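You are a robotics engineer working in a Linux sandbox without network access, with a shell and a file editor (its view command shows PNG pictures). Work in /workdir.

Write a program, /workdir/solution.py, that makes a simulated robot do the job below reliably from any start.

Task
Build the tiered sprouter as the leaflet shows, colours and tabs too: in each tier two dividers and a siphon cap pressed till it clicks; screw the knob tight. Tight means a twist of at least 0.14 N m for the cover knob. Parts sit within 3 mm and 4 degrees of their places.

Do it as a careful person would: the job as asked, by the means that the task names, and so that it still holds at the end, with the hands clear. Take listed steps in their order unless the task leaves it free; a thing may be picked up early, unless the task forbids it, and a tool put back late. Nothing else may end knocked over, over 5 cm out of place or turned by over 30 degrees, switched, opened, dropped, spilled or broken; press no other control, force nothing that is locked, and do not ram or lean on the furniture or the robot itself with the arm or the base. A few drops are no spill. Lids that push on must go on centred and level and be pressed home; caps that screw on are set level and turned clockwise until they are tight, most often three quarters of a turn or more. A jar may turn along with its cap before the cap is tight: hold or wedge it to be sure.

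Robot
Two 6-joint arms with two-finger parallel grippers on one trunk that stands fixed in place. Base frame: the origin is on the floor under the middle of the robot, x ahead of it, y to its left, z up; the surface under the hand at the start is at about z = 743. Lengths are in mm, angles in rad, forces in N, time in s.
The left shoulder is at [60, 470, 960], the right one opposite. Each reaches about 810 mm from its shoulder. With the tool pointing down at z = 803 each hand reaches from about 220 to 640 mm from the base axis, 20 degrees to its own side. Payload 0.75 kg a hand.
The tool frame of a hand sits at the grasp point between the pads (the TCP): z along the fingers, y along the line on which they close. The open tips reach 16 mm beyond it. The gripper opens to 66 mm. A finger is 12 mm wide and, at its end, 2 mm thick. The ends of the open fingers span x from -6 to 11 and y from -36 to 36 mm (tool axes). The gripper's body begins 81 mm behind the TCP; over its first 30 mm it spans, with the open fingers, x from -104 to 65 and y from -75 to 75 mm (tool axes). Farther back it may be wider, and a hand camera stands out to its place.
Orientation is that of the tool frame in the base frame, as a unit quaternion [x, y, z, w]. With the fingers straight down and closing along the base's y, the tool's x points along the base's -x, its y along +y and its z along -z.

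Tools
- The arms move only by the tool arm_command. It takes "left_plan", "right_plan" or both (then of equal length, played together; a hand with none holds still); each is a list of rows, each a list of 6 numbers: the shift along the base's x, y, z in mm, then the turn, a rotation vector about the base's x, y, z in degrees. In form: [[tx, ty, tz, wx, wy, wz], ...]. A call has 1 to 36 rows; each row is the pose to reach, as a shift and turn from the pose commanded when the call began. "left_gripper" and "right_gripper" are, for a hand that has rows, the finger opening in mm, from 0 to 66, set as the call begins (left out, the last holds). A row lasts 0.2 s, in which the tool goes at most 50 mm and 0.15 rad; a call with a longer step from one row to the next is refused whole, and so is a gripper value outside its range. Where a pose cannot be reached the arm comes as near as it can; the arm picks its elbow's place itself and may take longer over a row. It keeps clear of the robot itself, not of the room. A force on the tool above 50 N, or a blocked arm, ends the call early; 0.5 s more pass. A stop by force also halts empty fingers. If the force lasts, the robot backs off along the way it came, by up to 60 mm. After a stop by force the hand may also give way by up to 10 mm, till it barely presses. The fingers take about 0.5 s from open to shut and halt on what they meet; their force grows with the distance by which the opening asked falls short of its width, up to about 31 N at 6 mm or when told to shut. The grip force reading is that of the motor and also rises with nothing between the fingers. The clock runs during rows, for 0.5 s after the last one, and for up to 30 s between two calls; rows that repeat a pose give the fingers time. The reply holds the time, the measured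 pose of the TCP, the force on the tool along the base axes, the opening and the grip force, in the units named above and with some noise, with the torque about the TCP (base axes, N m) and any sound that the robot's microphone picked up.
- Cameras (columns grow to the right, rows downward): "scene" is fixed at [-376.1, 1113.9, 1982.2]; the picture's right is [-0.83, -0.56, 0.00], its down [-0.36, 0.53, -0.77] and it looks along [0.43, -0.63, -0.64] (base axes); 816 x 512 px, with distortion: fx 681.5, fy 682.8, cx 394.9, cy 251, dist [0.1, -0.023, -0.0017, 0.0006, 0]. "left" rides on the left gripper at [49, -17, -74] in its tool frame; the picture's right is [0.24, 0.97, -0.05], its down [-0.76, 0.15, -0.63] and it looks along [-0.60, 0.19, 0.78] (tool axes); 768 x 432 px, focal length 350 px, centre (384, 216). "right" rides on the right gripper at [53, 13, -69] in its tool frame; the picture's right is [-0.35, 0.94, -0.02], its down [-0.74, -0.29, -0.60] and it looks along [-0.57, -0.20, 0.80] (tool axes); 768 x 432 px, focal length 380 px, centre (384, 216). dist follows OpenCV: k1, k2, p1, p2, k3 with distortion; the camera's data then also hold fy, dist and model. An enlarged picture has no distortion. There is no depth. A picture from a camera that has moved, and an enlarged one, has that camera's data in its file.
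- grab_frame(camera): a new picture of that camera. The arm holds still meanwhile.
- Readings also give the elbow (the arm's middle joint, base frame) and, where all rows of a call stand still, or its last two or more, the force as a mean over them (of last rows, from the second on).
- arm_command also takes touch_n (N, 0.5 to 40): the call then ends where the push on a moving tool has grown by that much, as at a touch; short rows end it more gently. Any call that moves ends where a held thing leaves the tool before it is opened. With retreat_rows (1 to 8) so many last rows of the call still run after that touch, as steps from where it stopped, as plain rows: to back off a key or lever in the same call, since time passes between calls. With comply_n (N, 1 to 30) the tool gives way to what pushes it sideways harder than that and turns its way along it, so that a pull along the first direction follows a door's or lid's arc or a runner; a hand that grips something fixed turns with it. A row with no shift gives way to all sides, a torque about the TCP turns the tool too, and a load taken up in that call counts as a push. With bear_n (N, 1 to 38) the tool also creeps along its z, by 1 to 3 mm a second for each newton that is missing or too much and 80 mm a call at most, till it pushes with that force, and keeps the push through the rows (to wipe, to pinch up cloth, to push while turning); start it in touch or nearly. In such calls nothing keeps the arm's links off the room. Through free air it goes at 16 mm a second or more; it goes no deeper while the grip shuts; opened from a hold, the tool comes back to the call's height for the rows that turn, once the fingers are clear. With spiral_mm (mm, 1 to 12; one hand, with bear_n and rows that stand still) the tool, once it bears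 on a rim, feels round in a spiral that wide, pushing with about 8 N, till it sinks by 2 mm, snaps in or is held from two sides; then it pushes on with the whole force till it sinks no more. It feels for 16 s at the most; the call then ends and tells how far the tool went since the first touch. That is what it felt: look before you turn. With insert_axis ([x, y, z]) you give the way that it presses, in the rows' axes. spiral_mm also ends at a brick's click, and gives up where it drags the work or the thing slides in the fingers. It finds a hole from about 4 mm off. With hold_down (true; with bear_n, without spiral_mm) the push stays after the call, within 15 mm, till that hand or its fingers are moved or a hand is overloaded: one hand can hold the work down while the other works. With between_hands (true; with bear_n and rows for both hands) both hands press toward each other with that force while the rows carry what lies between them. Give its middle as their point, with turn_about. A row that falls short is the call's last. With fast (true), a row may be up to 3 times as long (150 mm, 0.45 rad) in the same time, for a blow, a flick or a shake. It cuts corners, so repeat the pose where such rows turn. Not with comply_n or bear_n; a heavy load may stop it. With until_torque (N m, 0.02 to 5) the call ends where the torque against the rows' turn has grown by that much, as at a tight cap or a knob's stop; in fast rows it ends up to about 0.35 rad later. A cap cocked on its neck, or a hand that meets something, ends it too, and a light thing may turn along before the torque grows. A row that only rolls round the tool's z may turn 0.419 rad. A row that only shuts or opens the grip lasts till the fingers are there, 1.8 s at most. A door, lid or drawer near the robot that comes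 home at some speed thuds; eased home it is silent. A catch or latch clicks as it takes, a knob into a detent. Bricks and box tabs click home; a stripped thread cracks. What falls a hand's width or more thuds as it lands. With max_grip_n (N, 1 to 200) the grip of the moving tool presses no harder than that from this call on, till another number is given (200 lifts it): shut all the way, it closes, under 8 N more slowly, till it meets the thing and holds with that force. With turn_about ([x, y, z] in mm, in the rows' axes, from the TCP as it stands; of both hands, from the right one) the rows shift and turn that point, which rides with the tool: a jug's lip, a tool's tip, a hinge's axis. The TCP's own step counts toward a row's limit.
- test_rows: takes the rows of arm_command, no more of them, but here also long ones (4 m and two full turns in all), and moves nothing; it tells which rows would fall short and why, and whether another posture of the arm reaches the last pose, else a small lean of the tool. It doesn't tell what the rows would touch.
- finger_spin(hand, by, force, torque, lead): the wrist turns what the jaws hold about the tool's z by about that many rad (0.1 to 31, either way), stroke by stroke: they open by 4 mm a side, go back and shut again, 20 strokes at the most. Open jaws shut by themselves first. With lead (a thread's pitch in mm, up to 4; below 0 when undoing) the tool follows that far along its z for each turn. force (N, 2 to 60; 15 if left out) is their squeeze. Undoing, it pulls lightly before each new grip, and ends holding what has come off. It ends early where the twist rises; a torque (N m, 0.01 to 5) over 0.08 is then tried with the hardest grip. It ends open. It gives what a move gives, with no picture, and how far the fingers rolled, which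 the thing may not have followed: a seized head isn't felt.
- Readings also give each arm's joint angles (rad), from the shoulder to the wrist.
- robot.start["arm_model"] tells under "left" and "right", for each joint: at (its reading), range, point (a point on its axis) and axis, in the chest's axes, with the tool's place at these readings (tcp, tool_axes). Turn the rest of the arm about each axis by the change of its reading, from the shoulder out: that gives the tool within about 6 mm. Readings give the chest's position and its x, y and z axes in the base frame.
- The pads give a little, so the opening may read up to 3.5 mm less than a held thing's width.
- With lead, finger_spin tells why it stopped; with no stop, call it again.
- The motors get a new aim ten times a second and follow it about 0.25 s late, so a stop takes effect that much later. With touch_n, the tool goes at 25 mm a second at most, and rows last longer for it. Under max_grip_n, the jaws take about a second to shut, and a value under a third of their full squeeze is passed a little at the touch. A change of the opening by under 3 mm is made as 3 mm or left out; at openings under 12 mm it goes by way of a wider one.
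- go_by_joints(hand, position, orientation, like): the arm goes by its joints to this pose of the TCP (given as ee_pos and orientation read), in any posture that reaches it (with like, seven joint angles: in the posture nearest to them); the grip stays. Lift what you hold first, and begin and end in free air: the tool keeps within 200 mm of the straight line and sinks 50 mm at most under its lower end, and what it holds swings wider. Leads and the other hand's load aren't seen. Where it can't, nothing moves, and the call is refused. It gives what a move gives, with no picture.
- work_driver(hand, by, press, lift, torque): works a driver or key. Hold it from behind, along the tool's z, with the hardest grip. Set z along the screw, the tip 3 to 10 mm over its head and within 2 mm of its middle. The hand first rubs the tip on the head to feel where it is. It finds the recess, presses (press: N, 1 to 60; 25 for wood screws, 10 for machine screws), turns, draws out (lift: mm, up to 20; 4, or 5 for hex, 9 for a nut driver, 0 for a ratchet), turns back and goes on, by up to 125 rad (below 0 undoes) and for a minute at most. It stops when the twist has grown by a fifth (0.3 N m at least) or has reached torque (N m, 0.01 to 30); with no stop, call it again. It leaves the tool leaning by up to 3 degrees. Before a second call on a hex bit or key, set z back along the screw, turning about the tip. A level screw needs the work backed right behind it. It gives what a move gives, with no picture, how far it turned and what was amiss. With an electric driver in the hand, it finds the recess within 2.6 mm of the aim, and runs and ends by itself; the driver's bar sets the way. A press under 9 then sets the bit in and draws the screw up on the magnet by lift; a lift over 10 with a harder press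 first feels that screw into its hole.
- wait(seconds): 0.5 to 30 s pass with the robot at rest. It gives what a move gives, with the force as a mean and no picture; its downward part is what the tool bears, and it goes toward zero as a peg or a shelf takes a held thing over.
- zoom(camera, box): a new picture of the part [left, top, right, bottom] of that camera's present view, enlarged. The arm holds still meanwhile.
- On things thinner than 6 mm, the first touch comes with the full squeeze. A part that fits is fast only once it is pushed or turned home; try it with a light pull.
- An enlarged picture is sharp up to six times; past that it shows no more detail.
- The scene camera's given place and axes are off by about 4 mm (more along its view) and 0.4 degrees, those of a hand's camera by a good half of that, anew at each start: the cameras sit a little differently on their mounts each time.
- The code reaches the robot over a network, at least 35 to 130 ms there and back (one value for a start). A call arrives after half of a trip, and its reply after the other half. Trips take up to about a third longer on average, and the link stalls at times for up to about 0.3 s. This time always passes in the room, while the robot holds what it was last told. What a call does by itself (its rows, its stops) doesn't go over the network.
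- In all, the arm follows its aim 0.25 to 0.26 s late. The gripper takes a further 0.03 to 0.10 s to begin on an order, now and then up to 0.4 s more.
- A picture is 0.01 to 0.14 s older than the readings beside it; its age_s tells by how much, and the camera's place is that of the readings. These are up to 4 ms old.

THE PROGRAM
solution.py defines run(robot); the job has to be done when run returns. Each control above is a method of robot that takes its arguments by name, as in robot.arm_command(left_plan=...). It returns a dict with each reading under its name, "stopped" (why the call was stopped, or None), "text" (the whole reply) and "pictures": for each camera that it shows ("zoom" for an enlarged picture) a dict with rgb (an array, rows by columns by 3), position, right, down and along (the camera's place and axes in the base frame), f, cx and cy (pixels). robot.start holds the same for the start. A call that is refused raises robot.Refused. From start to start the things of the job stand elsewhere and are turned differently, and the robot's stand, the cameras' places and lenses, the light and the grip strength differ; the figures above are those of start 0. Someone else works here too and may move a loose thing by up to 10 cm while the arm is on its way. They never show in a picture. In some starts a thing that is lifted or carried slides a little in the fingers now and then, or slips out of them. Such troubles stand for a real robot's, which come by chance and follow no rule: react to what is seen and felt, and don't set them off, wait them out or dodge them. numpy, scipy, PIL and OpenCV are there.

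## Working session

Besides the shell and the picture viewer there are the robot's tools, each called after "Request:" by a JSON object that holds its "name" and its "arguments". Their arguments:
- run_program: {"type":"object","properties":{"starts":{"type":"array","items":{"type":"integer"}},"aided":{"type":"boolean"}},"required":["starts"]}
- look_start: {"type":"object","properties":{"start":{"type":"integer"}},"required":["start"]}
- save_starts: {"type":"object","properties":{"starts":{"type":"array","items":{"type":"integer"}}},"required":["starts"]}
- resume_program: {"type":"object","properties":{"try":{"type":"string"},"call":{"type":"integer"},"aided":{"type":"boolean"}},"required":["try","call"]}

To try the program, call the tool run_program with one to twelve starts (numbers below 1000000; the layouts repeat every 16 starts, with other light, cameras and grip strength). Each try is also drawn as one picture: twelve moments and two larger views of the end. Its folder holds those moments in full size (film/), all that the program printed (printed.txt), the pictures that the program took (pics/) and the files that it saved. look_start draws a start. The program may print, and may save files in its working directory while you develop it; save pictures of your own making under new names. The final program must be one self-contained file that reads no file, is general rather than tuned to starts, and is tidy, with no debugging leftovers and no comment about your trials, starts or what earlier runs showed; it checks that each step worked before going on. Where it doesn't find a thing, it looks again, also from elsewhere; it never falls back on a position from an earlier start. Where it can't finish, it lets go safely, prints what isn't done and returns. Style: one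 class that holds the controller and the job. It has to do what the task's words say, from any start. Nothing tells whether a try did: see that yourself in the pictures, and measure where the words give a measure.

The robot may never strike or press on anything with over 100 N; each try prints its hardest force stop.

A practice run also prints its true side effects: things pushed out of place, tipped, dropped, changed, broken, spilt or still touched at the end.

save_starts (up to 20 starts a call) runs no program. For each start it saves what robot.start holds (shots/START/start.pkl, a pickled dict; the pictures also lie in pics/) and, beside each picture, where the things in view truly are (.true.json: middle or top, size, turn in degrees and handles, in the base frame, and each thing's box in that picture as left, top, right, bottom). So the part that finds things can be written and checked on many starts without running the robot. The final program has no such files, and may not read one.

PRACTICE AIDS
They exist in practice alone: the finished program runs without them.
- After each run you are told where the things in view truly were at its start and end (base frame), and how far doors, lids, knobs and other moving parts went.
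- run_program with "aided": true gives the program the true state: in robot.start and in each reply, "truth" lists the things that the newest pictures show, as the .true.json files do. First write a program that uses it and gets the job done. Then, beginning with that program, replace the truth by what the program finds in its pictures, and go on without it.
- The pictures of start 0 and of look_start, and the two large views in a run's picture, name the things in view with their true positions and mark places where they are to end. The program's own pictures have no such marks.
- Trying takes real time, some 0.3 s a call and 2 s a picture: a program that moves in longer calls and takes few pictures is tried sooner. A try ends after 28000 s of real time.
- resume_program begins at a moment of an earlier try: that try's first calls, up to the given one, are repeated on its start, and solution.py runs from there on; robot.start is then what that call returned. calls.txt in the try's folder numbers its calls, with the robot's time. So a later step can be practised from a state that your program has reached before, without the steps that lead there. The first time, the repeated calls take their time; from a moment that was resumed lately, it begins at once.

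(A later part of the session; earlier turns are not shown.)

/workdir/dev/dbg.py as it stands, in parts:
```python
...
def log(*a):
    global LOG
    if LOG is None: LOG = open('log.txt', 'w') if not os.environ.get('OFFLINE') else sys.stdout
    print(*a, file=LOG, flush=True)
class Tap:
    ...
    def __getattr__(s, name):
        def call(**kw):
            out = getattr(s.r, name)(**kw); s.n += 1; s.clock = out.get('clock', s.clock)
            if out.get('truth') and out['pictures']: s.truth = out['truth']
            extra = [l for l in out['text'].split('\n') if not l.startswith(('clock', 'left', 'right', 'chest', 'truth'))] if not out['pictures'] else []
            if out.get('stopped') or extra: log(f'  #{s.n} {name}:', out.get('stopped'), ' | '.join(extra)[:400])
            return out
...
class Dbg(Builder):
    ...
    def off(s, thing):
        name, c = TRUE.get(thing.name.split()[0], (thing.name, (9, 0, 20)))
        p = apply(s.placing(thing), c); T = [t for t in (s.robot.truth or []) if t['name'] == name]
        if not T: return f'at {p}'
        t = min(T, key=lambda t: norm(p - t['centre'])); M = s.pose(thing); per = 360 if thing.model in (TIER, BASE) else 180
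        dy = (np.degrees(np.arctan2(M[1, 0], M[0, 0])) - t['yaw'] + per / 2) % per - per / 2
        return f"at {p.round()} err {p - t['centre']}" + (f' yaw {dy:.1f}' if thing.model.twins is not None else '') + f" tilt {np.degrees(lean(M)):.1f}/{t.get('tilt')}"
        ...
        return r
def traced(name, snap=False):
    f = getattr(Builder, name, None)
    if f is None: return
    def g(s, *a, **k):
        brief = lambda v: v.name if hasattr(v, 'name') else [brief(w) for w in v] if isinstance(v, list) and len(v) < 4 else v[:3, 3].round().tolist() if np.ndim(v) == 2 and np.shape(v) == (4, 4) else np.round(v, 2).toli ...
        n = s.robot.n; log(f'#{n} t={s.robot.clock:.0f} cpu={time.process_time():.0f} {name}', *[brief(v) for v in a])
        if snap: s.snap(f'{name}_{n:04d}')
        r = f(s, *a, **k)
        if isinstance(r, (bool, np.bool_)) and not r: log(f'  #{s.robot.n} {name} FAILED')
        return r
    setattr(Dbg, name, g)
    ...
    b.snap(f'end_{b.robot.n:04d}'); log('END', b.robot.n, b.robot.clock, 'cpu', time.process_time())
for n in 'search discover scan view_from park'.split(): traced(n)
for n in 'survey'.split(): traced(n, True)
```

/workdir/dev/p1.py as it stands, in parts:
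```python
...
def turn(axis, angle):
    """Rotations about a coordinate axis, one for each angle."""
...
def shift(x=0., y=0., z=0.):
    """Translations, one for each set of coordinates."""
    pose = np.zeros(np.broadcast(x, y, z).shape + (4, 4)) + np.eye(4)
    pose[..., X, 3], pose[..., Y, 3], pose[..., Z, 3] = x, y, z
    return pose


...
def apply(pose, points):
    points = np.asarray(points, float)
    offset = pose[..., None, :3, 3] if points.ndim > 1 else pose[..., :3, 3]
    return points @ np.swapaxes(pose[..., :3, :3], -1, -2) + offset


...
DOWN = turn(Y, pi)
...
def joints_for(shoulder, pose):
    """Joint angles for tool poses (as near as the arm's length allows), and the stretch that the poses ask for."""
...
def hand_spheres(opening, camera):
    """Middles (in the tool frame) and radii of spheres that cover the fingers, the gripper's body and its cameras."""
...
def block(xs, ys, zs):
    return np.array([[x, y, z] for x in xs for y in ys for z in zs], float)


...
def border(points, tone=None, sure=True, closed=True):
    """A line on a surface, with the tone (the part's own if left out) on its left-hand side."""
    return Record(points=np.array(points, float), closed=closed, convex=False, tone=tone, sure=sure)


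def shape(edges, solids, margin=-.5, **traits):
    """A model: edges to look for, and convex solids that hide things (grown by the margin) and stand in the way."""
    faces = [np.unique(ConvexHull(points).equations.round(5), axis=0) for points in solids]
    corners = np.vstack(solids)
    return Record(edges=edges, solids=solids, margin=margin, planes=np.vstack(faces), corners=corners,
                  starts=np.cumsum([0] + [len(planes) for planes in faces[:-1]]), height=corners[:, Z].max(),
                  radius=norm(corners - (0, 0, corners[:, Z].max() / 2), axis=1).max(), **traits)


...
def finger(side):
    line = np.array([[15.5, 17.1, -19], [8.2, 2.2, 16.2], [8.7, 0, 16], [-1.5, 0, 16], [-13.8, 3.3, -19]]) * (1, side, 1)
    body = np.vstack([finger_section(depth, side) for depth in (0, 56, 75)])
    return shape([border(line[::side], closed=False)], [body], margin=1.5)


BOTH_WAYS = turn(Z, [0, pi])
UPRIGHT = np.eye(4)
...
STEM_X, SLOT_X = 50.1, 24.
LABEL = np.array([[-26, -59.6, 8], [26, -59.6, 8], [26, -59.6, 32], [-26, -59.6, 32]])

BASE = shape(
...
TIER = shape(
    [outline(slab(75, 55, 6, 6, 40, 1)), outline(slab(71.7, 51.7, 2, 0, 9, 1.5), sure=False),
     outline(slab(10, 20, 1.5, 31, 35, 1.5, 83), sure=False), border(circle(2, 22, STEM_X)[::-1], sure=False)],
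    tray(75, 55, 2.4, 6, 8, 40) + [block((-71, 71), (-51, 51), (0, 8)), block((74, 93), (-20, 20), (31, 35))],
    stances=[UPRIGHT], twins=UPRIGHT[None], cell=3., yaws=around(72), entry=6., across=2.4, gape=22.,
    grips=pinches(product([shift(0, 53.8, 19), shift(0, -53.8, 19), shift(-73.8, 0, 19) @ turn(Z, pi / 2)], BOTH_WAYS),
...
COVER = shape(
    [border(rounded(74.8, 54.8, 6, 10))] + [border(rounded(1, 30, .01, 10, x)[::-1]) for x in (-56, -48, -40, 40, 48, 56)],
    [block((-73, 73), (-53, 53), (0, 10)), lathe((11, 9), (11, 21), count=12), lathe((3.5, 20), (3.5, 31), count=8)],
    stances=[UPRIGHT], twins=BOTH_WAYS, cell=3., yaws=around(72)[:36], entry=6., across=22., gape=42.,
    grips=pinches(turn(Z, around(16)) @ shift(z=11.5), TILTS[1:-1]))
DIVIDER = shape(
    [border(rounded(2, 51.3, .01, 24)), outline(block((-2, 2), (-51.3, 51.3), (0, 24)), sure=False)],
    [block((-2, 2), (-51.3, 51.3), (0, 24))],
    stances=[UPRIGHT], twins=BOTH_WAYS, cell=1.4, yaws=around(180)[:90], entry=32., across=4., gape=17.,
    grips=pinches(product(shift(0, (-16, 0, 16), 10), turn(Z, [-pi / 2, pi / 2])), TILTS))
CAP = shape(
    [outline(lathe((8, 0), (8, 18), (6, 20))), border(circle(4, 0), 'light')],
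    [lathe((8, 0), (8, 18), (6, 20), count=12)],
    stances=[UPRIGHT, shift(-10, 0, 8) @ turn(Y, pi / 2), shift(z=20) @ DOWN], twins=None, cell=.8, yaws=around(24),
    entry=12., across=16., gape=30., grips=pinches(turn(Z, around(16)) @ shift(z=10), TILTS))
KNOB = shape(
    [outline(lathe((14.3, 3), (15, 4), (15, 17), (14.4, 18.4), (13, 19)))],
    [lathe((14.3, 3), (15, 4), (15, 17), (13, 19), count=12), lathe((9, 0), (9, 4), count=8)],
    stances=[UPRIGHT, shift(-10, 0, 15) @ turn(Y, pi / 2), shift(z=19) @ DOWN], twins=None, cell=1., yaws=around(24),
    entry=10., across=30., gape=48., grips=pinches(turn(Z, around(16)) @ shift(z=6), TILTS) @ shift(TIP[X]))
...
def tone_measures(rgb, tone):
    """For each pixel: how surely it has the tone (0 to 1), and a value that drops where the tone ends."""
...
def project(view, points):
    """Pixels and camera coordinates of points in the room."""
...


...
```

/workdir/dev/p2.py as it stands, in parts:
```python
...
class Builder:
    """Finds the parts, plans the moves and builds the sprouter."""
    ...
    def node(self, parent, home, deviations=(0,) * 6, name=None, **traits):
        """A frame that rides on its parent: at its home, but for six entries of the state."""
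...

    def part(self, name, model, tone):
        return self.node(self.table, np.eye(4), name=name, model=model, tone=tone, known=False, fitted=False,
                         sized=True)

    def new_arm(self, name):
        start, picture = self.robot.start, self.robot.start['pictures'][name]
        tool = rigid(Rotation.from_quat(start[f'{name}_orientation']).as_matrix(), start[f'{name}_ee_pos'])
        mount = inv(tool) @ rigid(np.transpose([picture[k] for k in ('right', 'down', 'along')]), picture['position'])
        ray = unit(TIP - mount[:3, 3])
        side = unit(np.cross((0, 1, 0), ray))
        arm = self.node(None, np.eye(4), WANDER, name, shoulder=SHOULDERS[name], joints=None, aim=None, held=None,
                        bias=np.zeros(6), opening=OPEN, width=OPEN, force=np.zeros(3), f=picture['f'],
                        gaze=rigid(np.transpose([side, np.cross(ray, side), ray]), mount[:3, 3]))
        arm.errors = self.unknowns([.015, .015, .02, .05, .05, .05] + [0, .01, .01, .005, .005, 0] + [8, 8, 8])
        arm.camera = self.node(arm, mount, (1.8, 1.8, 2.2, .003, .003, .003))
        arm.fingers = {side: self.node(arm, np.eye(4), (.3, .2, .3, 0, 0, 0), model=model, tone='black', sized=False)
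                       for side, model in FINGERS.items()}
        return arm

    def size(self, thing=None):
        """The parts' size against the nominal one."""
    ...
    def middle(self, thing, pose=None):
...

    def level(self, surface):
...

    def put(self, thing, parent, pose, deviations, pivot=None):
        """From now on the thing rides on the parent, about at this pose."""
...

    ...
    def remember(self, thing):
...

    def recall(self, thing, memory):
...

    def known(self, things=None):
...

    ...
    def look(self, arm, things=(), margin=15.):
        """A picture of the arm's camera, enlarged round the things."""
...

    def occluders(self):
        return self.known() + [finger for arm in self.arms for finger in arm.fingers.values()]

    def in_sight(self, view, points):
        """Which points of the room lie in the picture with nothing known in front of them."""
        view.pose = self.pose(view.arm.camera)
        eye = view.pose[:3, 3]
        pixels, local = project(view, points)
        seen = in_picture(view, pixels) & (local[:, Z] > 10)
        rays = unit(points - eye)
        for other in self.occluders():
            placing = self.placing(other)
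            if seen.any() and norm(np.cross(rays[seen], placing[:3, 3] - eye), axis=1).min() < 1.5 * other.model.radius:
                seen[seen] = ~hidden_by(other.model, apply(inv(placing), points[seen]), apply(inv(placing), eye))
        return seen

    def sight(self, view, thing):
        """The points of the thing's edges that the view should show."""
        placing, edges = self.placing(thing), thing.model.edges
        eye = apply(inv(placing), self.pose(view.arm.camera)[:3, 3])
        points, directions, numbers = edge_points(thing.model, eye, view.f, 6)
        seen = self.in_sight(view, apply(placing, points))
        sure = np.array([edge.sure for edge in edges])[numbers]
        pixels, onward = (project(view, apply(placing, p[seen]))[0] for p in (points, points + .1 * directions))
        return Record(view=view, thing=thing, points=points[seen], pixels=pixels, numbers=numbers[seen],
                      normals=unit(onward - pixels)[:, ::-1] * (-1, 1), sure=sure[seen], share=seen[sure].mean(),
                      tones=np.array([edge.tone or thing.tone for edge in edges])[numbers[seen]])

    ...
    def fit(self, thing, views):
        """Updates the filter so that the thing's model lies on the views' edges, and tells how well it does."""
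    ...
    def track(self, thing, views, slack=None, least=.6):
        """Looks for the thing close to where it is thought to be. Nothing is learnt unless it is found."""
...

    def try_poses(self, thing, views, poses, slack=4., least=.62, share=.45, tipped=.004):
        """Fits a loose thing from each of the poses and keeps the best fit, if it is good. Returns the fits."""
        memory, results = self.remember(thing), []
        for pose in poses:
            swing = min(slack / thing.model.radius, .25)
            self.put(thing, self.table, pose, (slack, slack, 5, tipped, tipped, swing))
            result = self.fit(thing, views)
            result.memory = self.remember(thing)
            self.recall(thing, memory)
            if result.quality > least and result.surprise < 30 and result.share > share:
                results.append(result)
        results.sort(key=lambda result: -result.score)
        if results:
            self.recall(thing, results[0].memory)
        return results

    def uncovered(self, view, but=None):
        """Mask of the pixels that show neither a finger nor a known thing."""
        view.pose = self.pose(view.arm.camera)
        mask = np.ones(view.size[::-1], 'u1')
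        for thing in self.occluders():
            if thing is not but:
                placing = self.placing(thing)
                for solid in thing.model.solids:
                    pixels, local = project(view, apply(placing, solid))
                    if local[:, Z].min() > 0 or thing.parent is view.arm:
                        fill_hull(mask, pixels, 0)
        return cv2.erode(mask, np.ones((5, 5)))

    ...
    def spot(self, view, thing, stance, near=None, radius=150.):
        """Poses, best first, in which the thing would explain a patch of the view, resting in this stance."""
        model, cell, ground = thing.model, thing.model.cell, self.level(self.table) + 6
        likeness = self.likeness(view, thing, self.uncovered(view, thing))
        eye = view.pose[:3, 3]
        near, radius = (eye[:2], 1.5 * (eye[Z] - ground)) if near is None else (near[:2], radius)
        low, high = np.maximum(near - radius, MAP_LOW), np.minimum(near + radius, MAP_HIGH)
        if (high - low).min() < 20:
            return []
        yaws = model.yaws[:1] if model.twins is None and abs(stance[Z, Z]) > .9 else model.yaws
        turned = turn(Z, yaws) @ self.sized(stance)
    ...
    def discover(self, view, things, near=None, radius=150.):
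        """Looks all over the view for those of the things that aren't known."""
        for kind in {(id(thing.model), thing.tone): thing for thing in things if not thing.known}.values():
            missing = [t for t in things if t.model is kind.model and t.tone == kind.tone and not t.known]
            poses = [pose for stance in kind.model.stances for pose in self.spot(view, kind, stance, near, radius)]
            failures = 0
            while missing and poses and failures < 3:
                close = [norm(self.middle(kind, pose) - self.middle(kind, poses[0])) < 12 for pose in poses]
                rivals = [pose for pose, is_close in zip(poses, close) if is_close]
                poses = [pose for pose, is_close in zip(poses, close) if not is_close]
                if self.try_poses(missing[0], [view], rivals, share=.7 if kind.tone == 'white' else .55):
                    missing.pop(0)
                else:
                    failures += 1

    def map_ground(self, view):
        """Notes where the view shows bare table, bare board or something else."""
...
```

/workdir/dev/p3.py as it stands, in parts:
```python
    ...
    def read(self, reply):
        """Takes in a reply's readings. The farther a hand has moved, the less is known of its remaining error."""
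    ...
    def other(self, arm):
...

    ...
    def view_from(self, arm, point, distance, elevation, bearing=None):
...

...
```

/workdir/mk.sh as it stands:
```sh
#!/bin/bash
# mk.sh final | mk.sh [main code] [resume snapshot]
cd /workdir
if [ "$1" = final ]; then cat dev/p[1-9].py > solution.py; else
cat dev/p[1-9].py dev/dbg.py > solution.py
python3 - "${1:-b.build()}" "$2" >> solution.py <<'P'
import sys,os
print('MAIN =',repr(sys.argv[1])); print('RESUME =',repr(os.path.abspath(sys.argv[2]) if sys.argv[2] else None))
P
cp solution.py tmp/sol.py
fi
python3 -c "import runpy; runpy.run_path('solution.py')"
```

View /workdir/tmp/a.png

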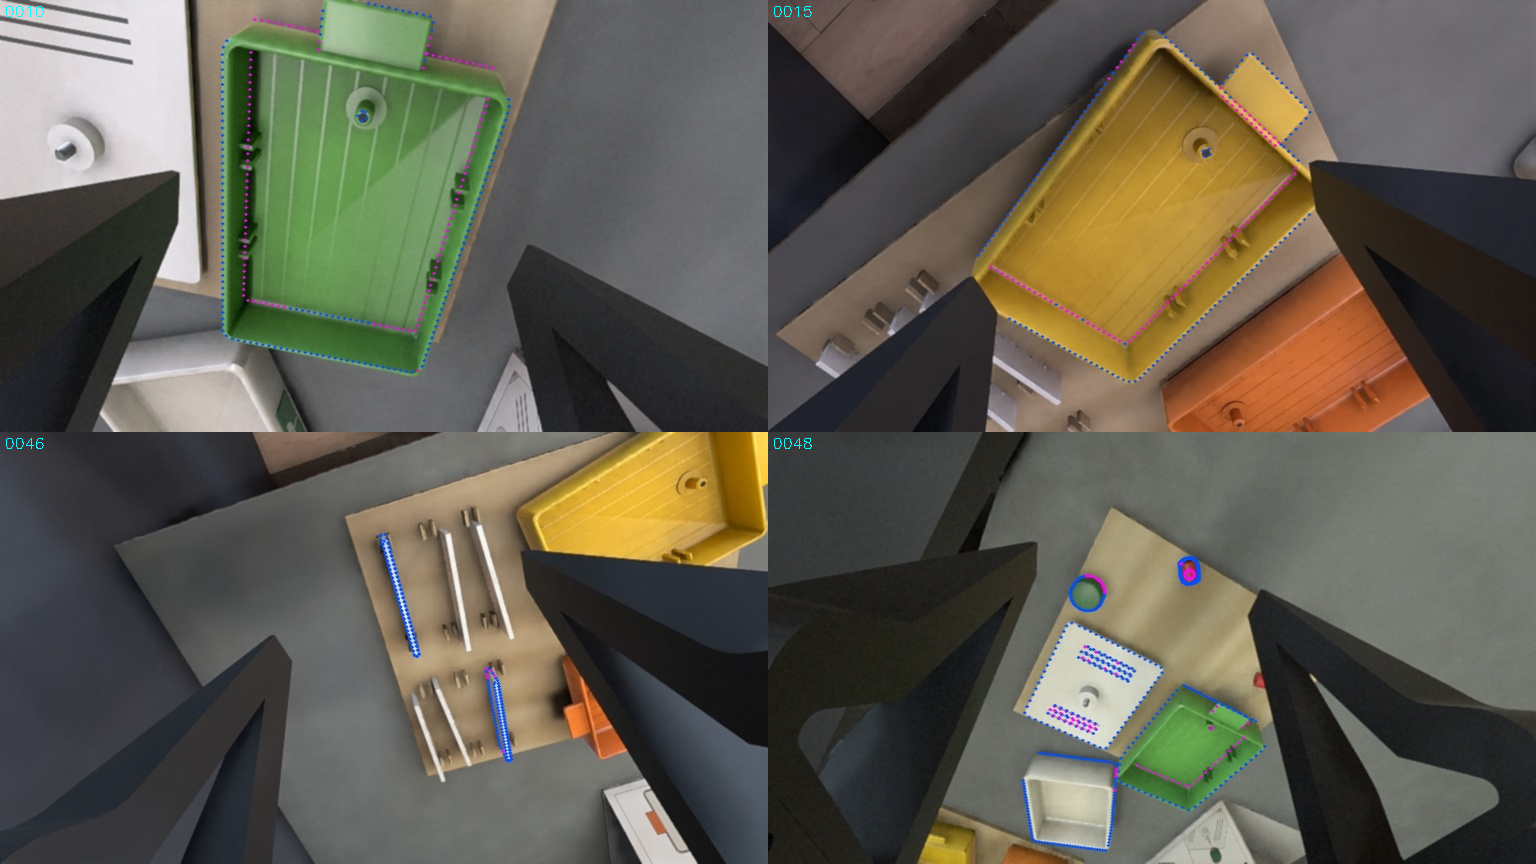

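```bash
cd /workdir && cat > tmp/ed.py <<'E'
def sub(path, old, new, count=1):
    s = open(path).read()
    assert s.count(old) >= 1, (path, old[:60], 'missing')
    assert count != 1 or s.count(old) == 1, (path, old[:60], s.count(old))
    open(path, 'w').write(s.replace(old, new))
def method(path, name, new):
    import re
    s = open(path).read()
    m = re.search(r'^( *)def %s\(.*?(?=^\1(?:def |@|# ---)|^\S|\Z)' % name, s, re.S | re.M)
    assert m, (path, name)
    body = m.group(0); tail = body[len(body.rstrip('\n')):]
    open(path, 'w').write(s[:m.start()] + (new.strip('\n') + tail if new else '') + s[m.end():])
E
python3 - <<'E'
import sys; sys.path.insert(0,'tmp')
from ed import *
p='dev/p1.py'
sub(p,'def shape(edges, solids,','def shape(name, edges, solids,')
sub(p,'return Record(edges=edges, solids=solids, margin=margin,','return Record(name=name, edges=edges, solids=solids, margin=margin,')
sub(p,"return shape([border(line","return shape(f'finger {side}', [border(line")
for n in 'BASE TIER COVER DIVIDER CAP KNOB'.split():
    sub(p,f'{n} = shape(\n',f"{n} = shape(\n    '{n.lower()}',\n")
sub(p,'''LABEL = np.array([[-26, -59.6, 8], [26, -59.6, 8], [26, -59.6, 32], [-26, -59.6, 32]])
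''','''LABEL = block(np.linspace(-23, 23, 9), (-59.6,), np.linspace(11, 29, 5))
TAB = block(np.linspace(80, 90, 4), np.linspace(-16, 16, 8), (35.5,))
''')
sub(p,'''BOTH_WAYS = turn''','''def gripper_body(camera):
    spheres = [sphere for sphere in hand_spheres(0, camera) if sphere[3]]
    return shape('gripper', [], [sphere[:3] + block(*[(-sphere[3], sphere[3])] * 3) for sphere in spheres])


BOTH_WAYS = turn''')
p='dev/p2.py'
sub(p,'''        return arm

    def size''','''        arm.body = self.node(arm, np.eye(4), model=gripper_body(mount), sized=False)
        return arm

    def size''')
sub(p,'''known=False, fitted=False,
                         sized=True)''','''sized=True, known=False,
                         checked=False, disturbed=False, fitted=False)''')
method(p,'occluders','''
    def occluders(self, view):
        fingers = [finger for arm in self.arms for finger in arm.fingers.values()]
        return [*self.known(), *fingers, self.other(view.arm).body]
''')
sub(p,'def in_sight(self, view, points):','def in_sight(self, view, points, but=None):')
sub(p,'''        for other in self.occluders():
            placing = self.placing(other)
            if seen.any() and norm(np.cross(rays[seen], placing[:3, 3] - eye), axis=1).min() < 1.5 * other.model.radius:
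''','''        for other in self.occluders(view):
            placing = self.placing(other)
            passing = norm(np.cross(rays[seen], placing[:3, 3] - eye), axis=1)
            if other is not but and (passing < 1.5 * other.model.radius).any():
''')
sub(p,'seen = self.in_sight(view, apply(placing, points))','seen = self.in_sight(view, apply(placing, points), None if thing.sized else thing)')
sub(p,'for thing in self.occluders():','for thing in self.occluders(view):')
method(p,'try_poses','''
    def resting(self, thing):
        """The surface on which a loose thing is expected, and by how much its height and its lean may differ."""
        if thing.model.twins is None:
            return self.board, 6., .25 if thing.model is KNOB else .05
        if thing.disturbed:
            return self.board, 7., .06
        return (self.table if thing is self.base else self.board), .5, .002

    def try_poses(self, thing, view, poses, slack=4., least=.7, share=.45):
        """Fits a loose thing from each of the poses and keeps the best fit, if it is good. Returns the good fits."""
        memory, results = self.remember(thing), []
        surface, rise, tipped = self.resting(thing)
        for pose in poses:
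            self.put(thing, surface, pose, (slack, slack, rise, tipped, tipped, min(slack / thing.model.radius, .25)))
            result = self.fit(thing, [view])
            result.memory, result.pose = self.remember(thing), self.pose(thing)
            self.recall(thing, memory)
            if result.quality > least and result.surprise < 30 and result.share > share:
                results.append(result)
        results.sort(key=lambda result: -result.score)
        if results:
            self.recall(thing, results[0].memory)
        return results
''')
sub(p,'thing.model.cell, self.level(self.table) + 6','thing.model.cell, self.level(self.resting(thing)[0])')
sub(p,"{(id(thing.model), thing.tone)","{(thing.model.name, thing.tone)")
sub(p,"self.try_poses(missing[0], [view], rivals,","self.try_poses(missing[0], view, rivals,")
E
cat > dev/p4.py <<'E'

    # ------------------------------------------------------------ finding the parts

    def begin(self):
        """Takes both hands to a known commanded pose over their own sides."""
        for arm in self.arms:
            pose = shift(*arm.shoulder) @ turn(Z, -.5 * np.sign(arm.shoulder[Y])) @ shift(290, 0, 45) @ DOWN
            self.read(self.robot.go_by_joints(hand=arm.name, position=pose[:3, 3].tolist(),
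                                              orientation=Rotation.from_matrix(pose[:3, :3]).as_quat().tolist()))
            arm.aim = joints_for(arm.shoulder, pose)[0]

    def nearest_arm(self, point):
        return self.left if point[Y] > 0 else self.right

    @staticmethod
    def outward(arm, point):
        return np.arctan2(point[Y] - arm.shoulder[Y], point[X] - arm.shoulder[X])

    def scan(self, arm, wanted=()):
        """Takes a wide picture, gets its bearings from the known things in it, and looks for the wanted ones."""
        view = self.look(arm)
        for finger in arm.fingers.values():
            self.track(finger, [view])
        shares = {thing.name: self.sight(view, thing).share for thing in self.known(self.large)}
        for thing in sorted(self.known(self.large), key=lambda t: (t.tone == 'white') * .3 - shares[t.name]):
            if shares[thing.name] > .45:
                self.track(thing, [view], least=.75)
        self.discover(view, wanted)
        for thing in self.known([self.base, *self.tiers]):
            self.check_mark(thing, view)
        self.map_ground(view)

    def search(self, things, near=None):
        """Looks over the table, place by place, till the things are known."""
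        places = [(430, 200), (430, -230), (400, 10), (450, -400), (330, 400), (330, -10), (560, 370), (580, 170),
                  (230, 430), (680, 330), (470, 520), (300, 170), (310, -300), (580, -200), (570, -430), (310, -480),
                  (600, -10), (450, -560)]
        if near is not None:
            places = sorted([tuple(near[:2]), *places], key=lambda place: norm(place - near[:2]))
        for place in places:
            if len(self.known(things)) == len(things):
                return True
            arm = self.nearest_arm(place)
            if self.view_from(arm, (*place, self.level(self.board)), 330, 68):
                self.scan(arm, things)
        return len(self.known(things)) == len(things)

    def check_mark(self, thing, view):
        """Settles which way round the base or a tier is, if the view shows a side without the label or the tab."""
        mark, tone = (LABEL, 'dark green') if thing is self.base else (TAB, thing.tone)
        missing = []
        for twin in BOTH_WAYS:
            points = apply(self.placing(thing) @ twin, mark)
            seen = self.in_sight(view, points)
            pixels = project(view, points)[0]
            clear = np.linalg.eigvalsh(np.cov(pixels.T)).min() > 7
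            colours = cv2.remap(view.rgb, pixels[None].astype('f4'), None, cv2.INTER_LINEAR)
            missing.append(clear * np.mean(seen * (1 - tone_measures(colours, tone)[0])))
        if not thing.checked and max(missing) > .7 and min(missing) < .45:
            thing.checked = True
            if missing[0] > missing[1]:
                thing.home = thing.home @ BOTH_WAYS[1]
        return missing

    def check_stance(self, thing, view):
        """Settles how a round thing lies, if one way explains a close view clearly better than all others."""
        near = self.middle(thing)
        poses = [pose for stance in thing.model.stances[:2] for pose in self.spot(view, thing, stance, near, 22)[:1]]
        poses += [pose @ self.sized(thing.model.stances[2]) for pose in poses]
        results = self.try_poses(thing, view, poses, least=.5)
        rivals = [result.score for result in results if result.pose[:3, Z] @ results[0].pose[:3, Z] < .9]
        thing.checked = bool(results) and results[0].score > max([.7, *rivals]) + .05
        return bool(results)

    def inspect(self, thing):
        """Looks at a thing from several sides till it is clear which way round it is."""
        point = self.middle(thing)
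        arm, is_round = self.nearest_arm(point), thing.model.twins is None
        axis = self.pose(thing)[:3, Y]
        bearing = np.arctan2(axis[Y], axis[X]) + np.array([0, pi]) if thing is self.base else self.outward(arm, point)
        for swing in (0, .9, -.9, 1.8):
            if self.view_from(arm, point, 170 if is_round else 270, 45 if thing is self.base else 62, bearing + swing):
                view = self.look(arm, [thing], 20)
                if is_round:
                    self.check_stance(thing, view)
                elif self.track(thing, [view]):
                    self.check_mark(thing, view)
            if thing.checked:
                return True
        return False

    def survey(self):
        self.begin()
        self.search(self.parts)
        for thing in self.known([self.base, *self.tiers, *self.caps, self.knob]):
            if not thing.checked:
                self.inspect(thing)

    def build(self):
        self.survey()


def run(robot):
    Builder(robot).build()
E
python3 - <<'E'
import sys; sys.path.insert(0,'tmp')
from ed import *
p='dev/dbg.py'
sub(p,"for n in 'search discover scan view_from park'.split()","for n in 'search inspect view_from park'.split()")
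sub(p,"def traced(","""    def check_mark(s, thing, view):
        was = thing.checked; r = Builder.check_mark(s, thing, view)
        if not was: log('    mark', thing.name, np.round(r, 2).tolist(), thing.checked)
        return r
    def report(s):
        T = {}
        for t in s.known(): log('   =', t.name, t.checked, s.off(t), 'axis yaw', round(np.degrees(np.arctan2(*s.pose(t)[1::-1, 2]))) if t.model.twins is None else '')
        log('   unknown', [t.name for t in s.parts if not t.known])
def traced(""")
sub(p,"            if out.get('truth') and out['pictures']: s.truth = out['truth']","""            if out.get('truth') and out['pictures']:
                new = out['truth']; many = ('bed divider', 'siphon cap')
                s.truth = new + [t for t in (s.truth or []) if not any(u['name'] == t['name'] and (t['name'] not in many or norm(np.subtract(u['centre'], t['centre'])) < 6) for u in new)]""")
E
./mk.sh "b.survey(); b.report()"
```

```text
(no output)
```

Request:
{"name": "run_program", "arguments": {"starts": [0,1,19,7,10,14], "aided": true}}

```text
start 0: the program ran to its end; ended at 78 s after 34 calls; force stops 0; side effects: none; picture: runs/013_start0/film.png
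truly, at the start (base frame, mm): sprouter base middle [462.0, 69.0, 765.0], turned 125.0 degrees; green tier middle [489.0, 279.0, 772.0], turned 101.0 degrees; bed divider middle [414.0, -337.0, 764.0], turned 106.0 degrees; bed divider middle [419.0, -367.0, 764.0], turned 97.0 degrees; yellow tier middle [376.0, -219.0, 772.0], turned 115.0 degrees; bed divider middle [417.0, -414.0, 764.0], turned 99.0 degrees; bed divider middle [555.0, -330.0, 764.0], turned 99.0 degrees; orange tier middle [534.0, -190.0, 772.0], turned -73.0 degrees; bed divider middle [554.0, -377.0, 764.0], turned 105.0 degrees; bed divider middle [570.0, -402.0, 764.0], turned 101.0 degrees; sprouter cover middle [358.0, 253.0, 767.0], turned -78.0 degrees; siphon cap middle [483.0, 399.0, 760.0], turned -14.0 degrees; siphon cap middle [481.0, 463.0, 760.0], turned 129.0 degrees; siphon cap middle [340.0, 431.0, 760.0], turned -74.0 degrees; cover knob middle [285.0, 352.0, 761.0], turned -162.0 degrees; divider board middle [467.0, -269.0, 753.0], turned -81.0 degrees
truly, at the end (base frame, mm): sprouter base middle [462.0, 69.0, 765.0], turned 125.0 degrees; green tier middle [489.0, 279.0, 772.0], turned 101.0 degrees; bed divider middle [414.0, -337.0, 764.0], turned 106.0 degrees; bed divider middle [419.0, -367.0, 764.0], turned 97.0 degrees; yellow tier middle [376.0, -219.0, 772.0], turned 115.0 degrees; bed divider middle [417.0, -414.0, 764.0], turned 99.0 degrees; bed divider middle [555.0, -330.0, 764.0], turned 99.0 degrees; orange tier middle [534.0, -190.0, 772.0], turned -73.0 degrees; bed divider middle [554.0, -377.0, 764.0], turned 105.0 degrees; sprouter cover middle [358.0, 253.0, 767.0], turned -78.0 degrees; siphon cap middle [483.0, 399.0, 760.0], turned -14.0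 degrees; siphon cap middle [481.0, 463.0, 760.0], turned 129.0 degrees; siphon cap middle [340.0, 431.0, 760.0], turned -74.0 degrees; cover knob middle [285.0, 352.0, 761.0], turned -162.0 degrees; siphon board middle [413.0, 315.0, 748.0], turned -79.0 degrees; divider board middle [467.0, -269.0, 753.0], turned -81.0 degrees

start 1: the program ran to its end; ended at 138 s after 56 calls; force stops 0; side effects: none; picture: runs/013_start1/film.png
truly, at the start (base frame, mm): sprouter base middle [415.0, -53.0, 753.0], turned 83.0 degrees; green tier middle [520.0, -262.0, 761.0], turned -85.0 degrees; bed divider middle [350.0, -413.0, 752.0], turned 71.0 degrees; bed divider middle [343.0, -463.0, 752.0], turned -95.0 degrees; yellow tier middle [370.0, -260.0, 761.0], turned 99.0 degrees; bed divider middle [350.0, -488.0, 752.0], turned 90.0 degrees; bed divider middle [493.0, -406.0, 752.0], turned 81.0 degrees; orange tier middle [365.0, 166.0, 760.0], turned 81.0 degrees; bed divider middle [526.0, -433.0, 752.0], turned 87.0 degrees; bed divider middle [523.0, -475.0, 752.0], turned 93.0 degrees; sprouter cover middle [507.0, 146.0, 755.0], turned -89.0 degrees; siphon cap middle [591.0, 253.0, 747.0], turned -144.0 degrees; siphon cap middle [563.0, 370.0, 739.0], turned -150.0 degrees; siphon cap middle [304.0, 371.0, 739.0], turned 166.0 degrees; cover knob middle [420.0, 372.0, 749.0], turned -33.0 degrees; divider board middle [428.0, -344.0, 741.0], turned -90.0 degrees
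truly, at the end (base frame, mm): sprouter base middle [415.0, -53.0, 753.0], turned 83.0 degrees; green tier middle [520.0, -262.0, 761.0], turned -85.0 degrees; bed divider middle [350.0, -413.0, 752.0], turned 71.0 degrees; bed divider middle [343.0, -463.0, 752.0], turned -95.0 degrees; yellow tier middle [370.0, -260.0, 761.0], turned 99.0 degrees; bed divider middle [350.0, -488.0, 752.0], turned 90.0 degrees; bed divider middle [493.0, -406.0, 752.0], turned 81.0 degrees; orange tier middle [365.0, 166.0, 760.0], turned 81.0 degrees; bed divider middle [526.0, -433.0, 752.0], turned 87.0 degrees; bed divider middle [523.0, -475.0, 752.0], turned 93.0 degrees; sprouter cover middle [507.0, 146.0, 755.0], turned -89.0 degrees; siphon cap middle [591.0, 253.0, 747.0], turned -144.0 degrees; siphon cap middle [563.0, 370.0, 739.0], turned -150.0 degrees; siphon cap middle [304.0, 371.0, 739.0], turned 166.0 degrees; cover knob middle [420.0, 372.0, 749.0], turned -33.0 degrees; siphon board middle [449.0, 211.0, 735.0], turned -99.0 degrees

start 19: the program ran to its end; ended at 91 s after 36 calls; force stops 0; side effects: none; picture: runs/013_start19/film.png
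truly, at the start (base frame, mm): sprouter base middle [433.0, 11.0, 758.0], turned 65.0 degrees; green tier middle [473.0, -195.0, 765.0], turned 91.0 degrees; bed divider middle [503.0, -381.0, 757.0], turned 82.0 degrees; bed divider middle [508.0, -413.0, 757.0], turned 79.0 degrees; yellow tier middle [446.0, 348.0, 765.0], turned 10.0 degrees; bed divider middle [488.0, -462.0, 757.0], turned 85.0 degrees; bed divider middle [642.0, -361.0, 757.0], turned 94.0 degrees; orange tier middle [607.0, -191.0, 765.0], turned 85.0 degrees; bed divider middle [664.0, -382.0, 757.0], turned 95.0 degrees; bed divider middle [640.0, -454.0, 757.0], turned 88.0 degrees; sprouter cover middle [474.0, 196.0, 760.0], turned -162.0 degrees; siphon cap middle [563.0, 383.0, 744.0], turned 105.0 degrees; siphon cap middle [414.0, 444.0, 744.0], turned 61.0 degrees; siphon cap middle [318.0, 141.0, 752.0], turned 147.0 degrees; siphon board middle [395.0, 263.0, 740.0], turned 11.0 degrees; divider board middle [561.0, -298.0, 746.0], turned -86.0 degrees
truly, at the end (base frame, mm): sprouter base middle [433.0, 11.0, 758.0], turned 65.0 degrees; green tier middle [473.0, -195.0, 765.0], turned 91.0 degrees; bed divider middle [503.0, -381.0, 757.0], turned 82.0 degrees; bed divider middle [508.0, -413.0, 757.0], turned 79.0 degrees; yellow tier middle [446.0, 348.0, 765.0], turned 10.0 degrees; bed divider middle [488.0, -462.0, 757.0], turned 85.0 degrees; bed divider middle [642.0, -361.0, 757.0], turned 94.0 degrees; orange tier middle [607.0, -191.0, 765.0], turned 85.0 degrees; bed divider middle [664.0, -382.0, 757.0], turned 95.0 degrees; bed divider middle [640.0, -454.0, 757.0], turned 88.0 degrees; sprouter cover middle [474.0, 196.0, 760.0], turned -162.0 degrees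; siphon cap middle [563.0, 383.0, 744.0], turned 105.0 degrees; siphon cap middle [414.0, 444.0, 744.0], turned 61.0 degrees; siphon cap middle [318.0, 141.0, 752.0], turned 147.0 degrees; cover knob middle [248.0, 391.0, 750.0], turned 91.0 degrees; siphon board middle [395.0, 263.0, 740.0], turned 11.0 degrees

start 7: the program ran to its end; ended at 113 s after 50 calls; force stops 0; side effects: none; picture: runs/013_start7/film.png
truly, at the start (base frame, mm): sprouter base middle [520.0, -28.0, 764.0], turned 52.0 degrees; green tier middle [540.0, -303.0, 771.0], turned -90.0 degrees; bed divider middle [365.0, -421.0, 763.0], turned 101.0 degrees; bed divider middle [371.0, -464.0, 763.0], turned 97.0 degrees; yellow tier middle [377.0, -291.0, 771.0], turned 82.0 degrees; bed divider middle [371.0, -499.0, 763.0], turned 97.0 degrees; bed divider middle [529.0, -409.0, 763.0], turned 93.0 degrees; orange tier middle [626.0, 177.0, 772.0], turned 93.0 degrees; bed divider middle [544.0, -455.0, 763.0], turned 86.0 degrees; bed divider middle [524.0, -500.0, 763.0], turned -73.0 degrees; sprouter cover middle [476.0, 174.0, 767.0], turned -80.0 degrees; siphon cap middle [718.0, 301.0, 751.0], turned 46.0 degrees; siphon cap middle [611.0, 362.0, 760.0], turned -66.0 degrees; siphon cap middle [447.0, 307.0, 760.0], turned -99.0 degrees; cover knob middle [400.0, 420.0, 753.0], turned 76.0 degrees; divider board middle [462.0, -359.0, 753.0], turned -94.0 degrees
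truly, at the end (base frame, mm): sprouter base middle [520.0, -28.0, 764.0], turned 52.0 degrees; green tier middle [540.0, -303.0, 771.0], turned -90.0 degrees; bed divider middle [365.0, -421.0, 763.0], turned 101.0 degrees; bed divider middle [371.0, -464.0, 763.0], turned 97.0 degrees; yellow tier middle [377.0, -291.0, 771.0], turned 82.0 degrees; bed divider middle [371.0, -499.0, 763.0], turned 97.0 degrees; bed divider middle [529.0, -409.0, 763.0], turned 93.0 degrees; orange tier middle [626.0, 177.0, 772.0], turned 93.0 degrees; bed divider middle [544.0, -455.0, 763.0], turned 86.0 degrees; bed divider middle [524.0, -500.0, 763.0], turned -73.0 degrees; sprouter cover middle [476.0, 174.0, 767.0], turned -80.0 degrees; siphon cap middle [718.0, 301.0, 751.0], turned 46.0 degrees; siphon cap middle [611.0, 362.0, 760.0], turned -66.0 degrees; siphon cap middle [447.0, 307.0, 760.0], turned -99.0 degrees; cover knob middle [400.0, 420.0, 753.0], turned 76.0 degrees; siphon board middle [541.0, 239.0, 747.0], turned -90.0 degrees

start 10: the program ran to its end; ended at 146 s after 62 calls; force stops 0; side effects: none; picture: runs/013_start10/film.png
truly, at the start (base frame, mm): sprouter base middle [360.0, -60.0, 763.0], turned -111.0 degrees; green tier middle [413.0, 170.0, 769.0], turned -99.0 degrees; bed divider middle [303.0, -415.0, 762.0], turned 84.0 degrees; bed divider middle [299.0, -451.0, 762.0], turned 84.0 degrees; yellow tier middle [549.0, 137.0, 769.0], turned -104.0 degrees; bed divider middle [299.0, -492.0, 762.0], turned 66.0 degrees; bed divider middle [472.0, -419.0, 762.0], turned 86.0 degrees; orange tier middle [454.0, -289.0, 770.0], turned -102.0 degrees; bed divider middle [467.0, -459.0, 762.0], turned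 88.0 degrees; bed divider middle [433.0, -483.0, 762.0], turned 81.0 degrees; sprouter cover middle [316.0, -280.0, 765.0], turned 84.0 degrees; siphon cap middle [668.0, 230.0, 749.0], turned -24.0 degrees; siphon cap middle [590.0, 326.0, 757.0], turned -75.0 degrees; siphon cap middle [412.0, 349.0, 757.0], turned -152.0 degrees; cover knob middle [384.0, 337.0, 759.0], turned -55.0 degrees; divider board middle [384.0, -355.0, 751.0], turned -96.0 degrees
truly, at the end (base frame, mm): sprouter base middle [360.0, -60.0, 763.0], turned -111.0 degrees; green tier middle [413.0, 170.0, 769.0], turned -99.0 degrees; bed divider middle [303.0, -415.0, 762.0], turned 84.0 degrees; bed divider middle [299.0, -451.0, 762.0], turned 84.0 degrees; yellow tier middle [549.0, 137.0, 769.0], turned -104.0 degrees; bed divider middle [299.0, -492.0, 762.0], turned 66.0 degrees; bed divider middle [472.0, -419.0, 762.0], turned 86.0 degrees; orange tier middle [454.0, -289.0, 770.0], turned -102.0 degrees; bed divider middle [433.0, -483.0, 762.0], turned 81.0 degrees; sprouter cover middle [316.0, -280.0, 765.0], turned 84.0 degrees; siphon cap middle [668.0, 230.0, 749.0], turned -24.0 degrees; siphon cap middle [590.0, 326.0, 757.0], turned -75.0 degrees; siphon cap middle [412.0, 349.0, 757.0], turned -152.0 degrees; cover knob middle [384.0, 337.0, 759.0], turned -55.0 degrees; siphon board middle [489.0, 209.0, 745.0], turned -100.0 degrees; divider board middle [384.0, -355.0, 751.0], turned -96.0 degrees

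start 14: the program ran to its end; ended at 107 s after 48 calls; force stops 0; side effects: none; picture: runs/013_start14/film.png
truly, at the start (base frame, mm): sprouter base middle [373.0, 69.0, 757.0], turned -57.0 degrees; green tier middle [274.0, 279.0, 764.0], turned 100.0 degrees; bed divider middle [400.0, -259.0, 756.0], turned -78.0 degrees; bed divider middle [406.0, -328.0, 756.0], turned 93.0 degrees; yellow tier middle [533.0, -153.0, 764.0], turned -85.0 degrees; bed divider middle [416.0, -350.0, 756.0], turned 98.0 degrees; bed divider middle [567.0, -251.0, 756.0], turned 98.0 degrees; orange tier middle [394.0, -150.0, 764.0], turned 101.0 degrees; bed divider middle [561.0, -289.0, 756.0], turned 99.0 degrees; bed divider middle [559.0, -311.0, 756.0], turned 97.0 degrees; sprouter cover middle [428.0, 306.0, 759.0], turned -35.0 degrees; siphon cap middle [453.0, 484.0, 752.0], turned -28.0 degrees; siphon cap middle [329.0, 477.0, 752.0], turned 158.0 degrees; siphon cap middle [235.0, 412.0, 752.0], turned -103.0 degrees; cover knob middle [235.0, 475.0, 753.0], turned 96.0 degrees; divider board middle [468.0, -211.0, 746.0], turned -82.0 degrees
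truly, at the end (base frame, mm): sprouter base middle [373.0, 69.0, 757.0], turned -57.0 degrees; green tier middle [274.0, 279.0, 764.0], turned 100.0 degrees; bed divider middle [400.0, -259.0, 756.0], turned -78.0 degrees; bed divider middle [406.0, -328.0, 756.0], turned 93.0 degrees; yellow tier middle [533.0, -153.0, 764.0], turned -85.0 degrees; bed divider middle [416.0, -350.0, 756.0], turned 98.0 degrees; bed divider middle [567.0, -251.0, 756.0], turned 98.0 degrees; orange tier middle [394.0, -150.0, 764.0], turned 101.0 degrees; bed divider middle [561.0, -289.0, 756.0], turned 99.0 degrees; bed divider middle [559.0, -311.0, 756.0], turned 97.0 degrees; sprouter cover middle [428.0, 306.0, 759.0], turned -35.0 degrees; siphon cap middle [453.0, 484.0, 752.0], turned -28.0 degrees; siphon cap middle [329.0, 477.0, 752.0], turned 158.0 degrees; siphon cap middle [235.0, 412.0, 752.0], turned -103.0 degrees; cover knob middle [235.0, 475.0, 753.0], turned 96.0 degrees; siphon board middle [341.0, 349.0, 740.0], turned -80.0 degrees
```

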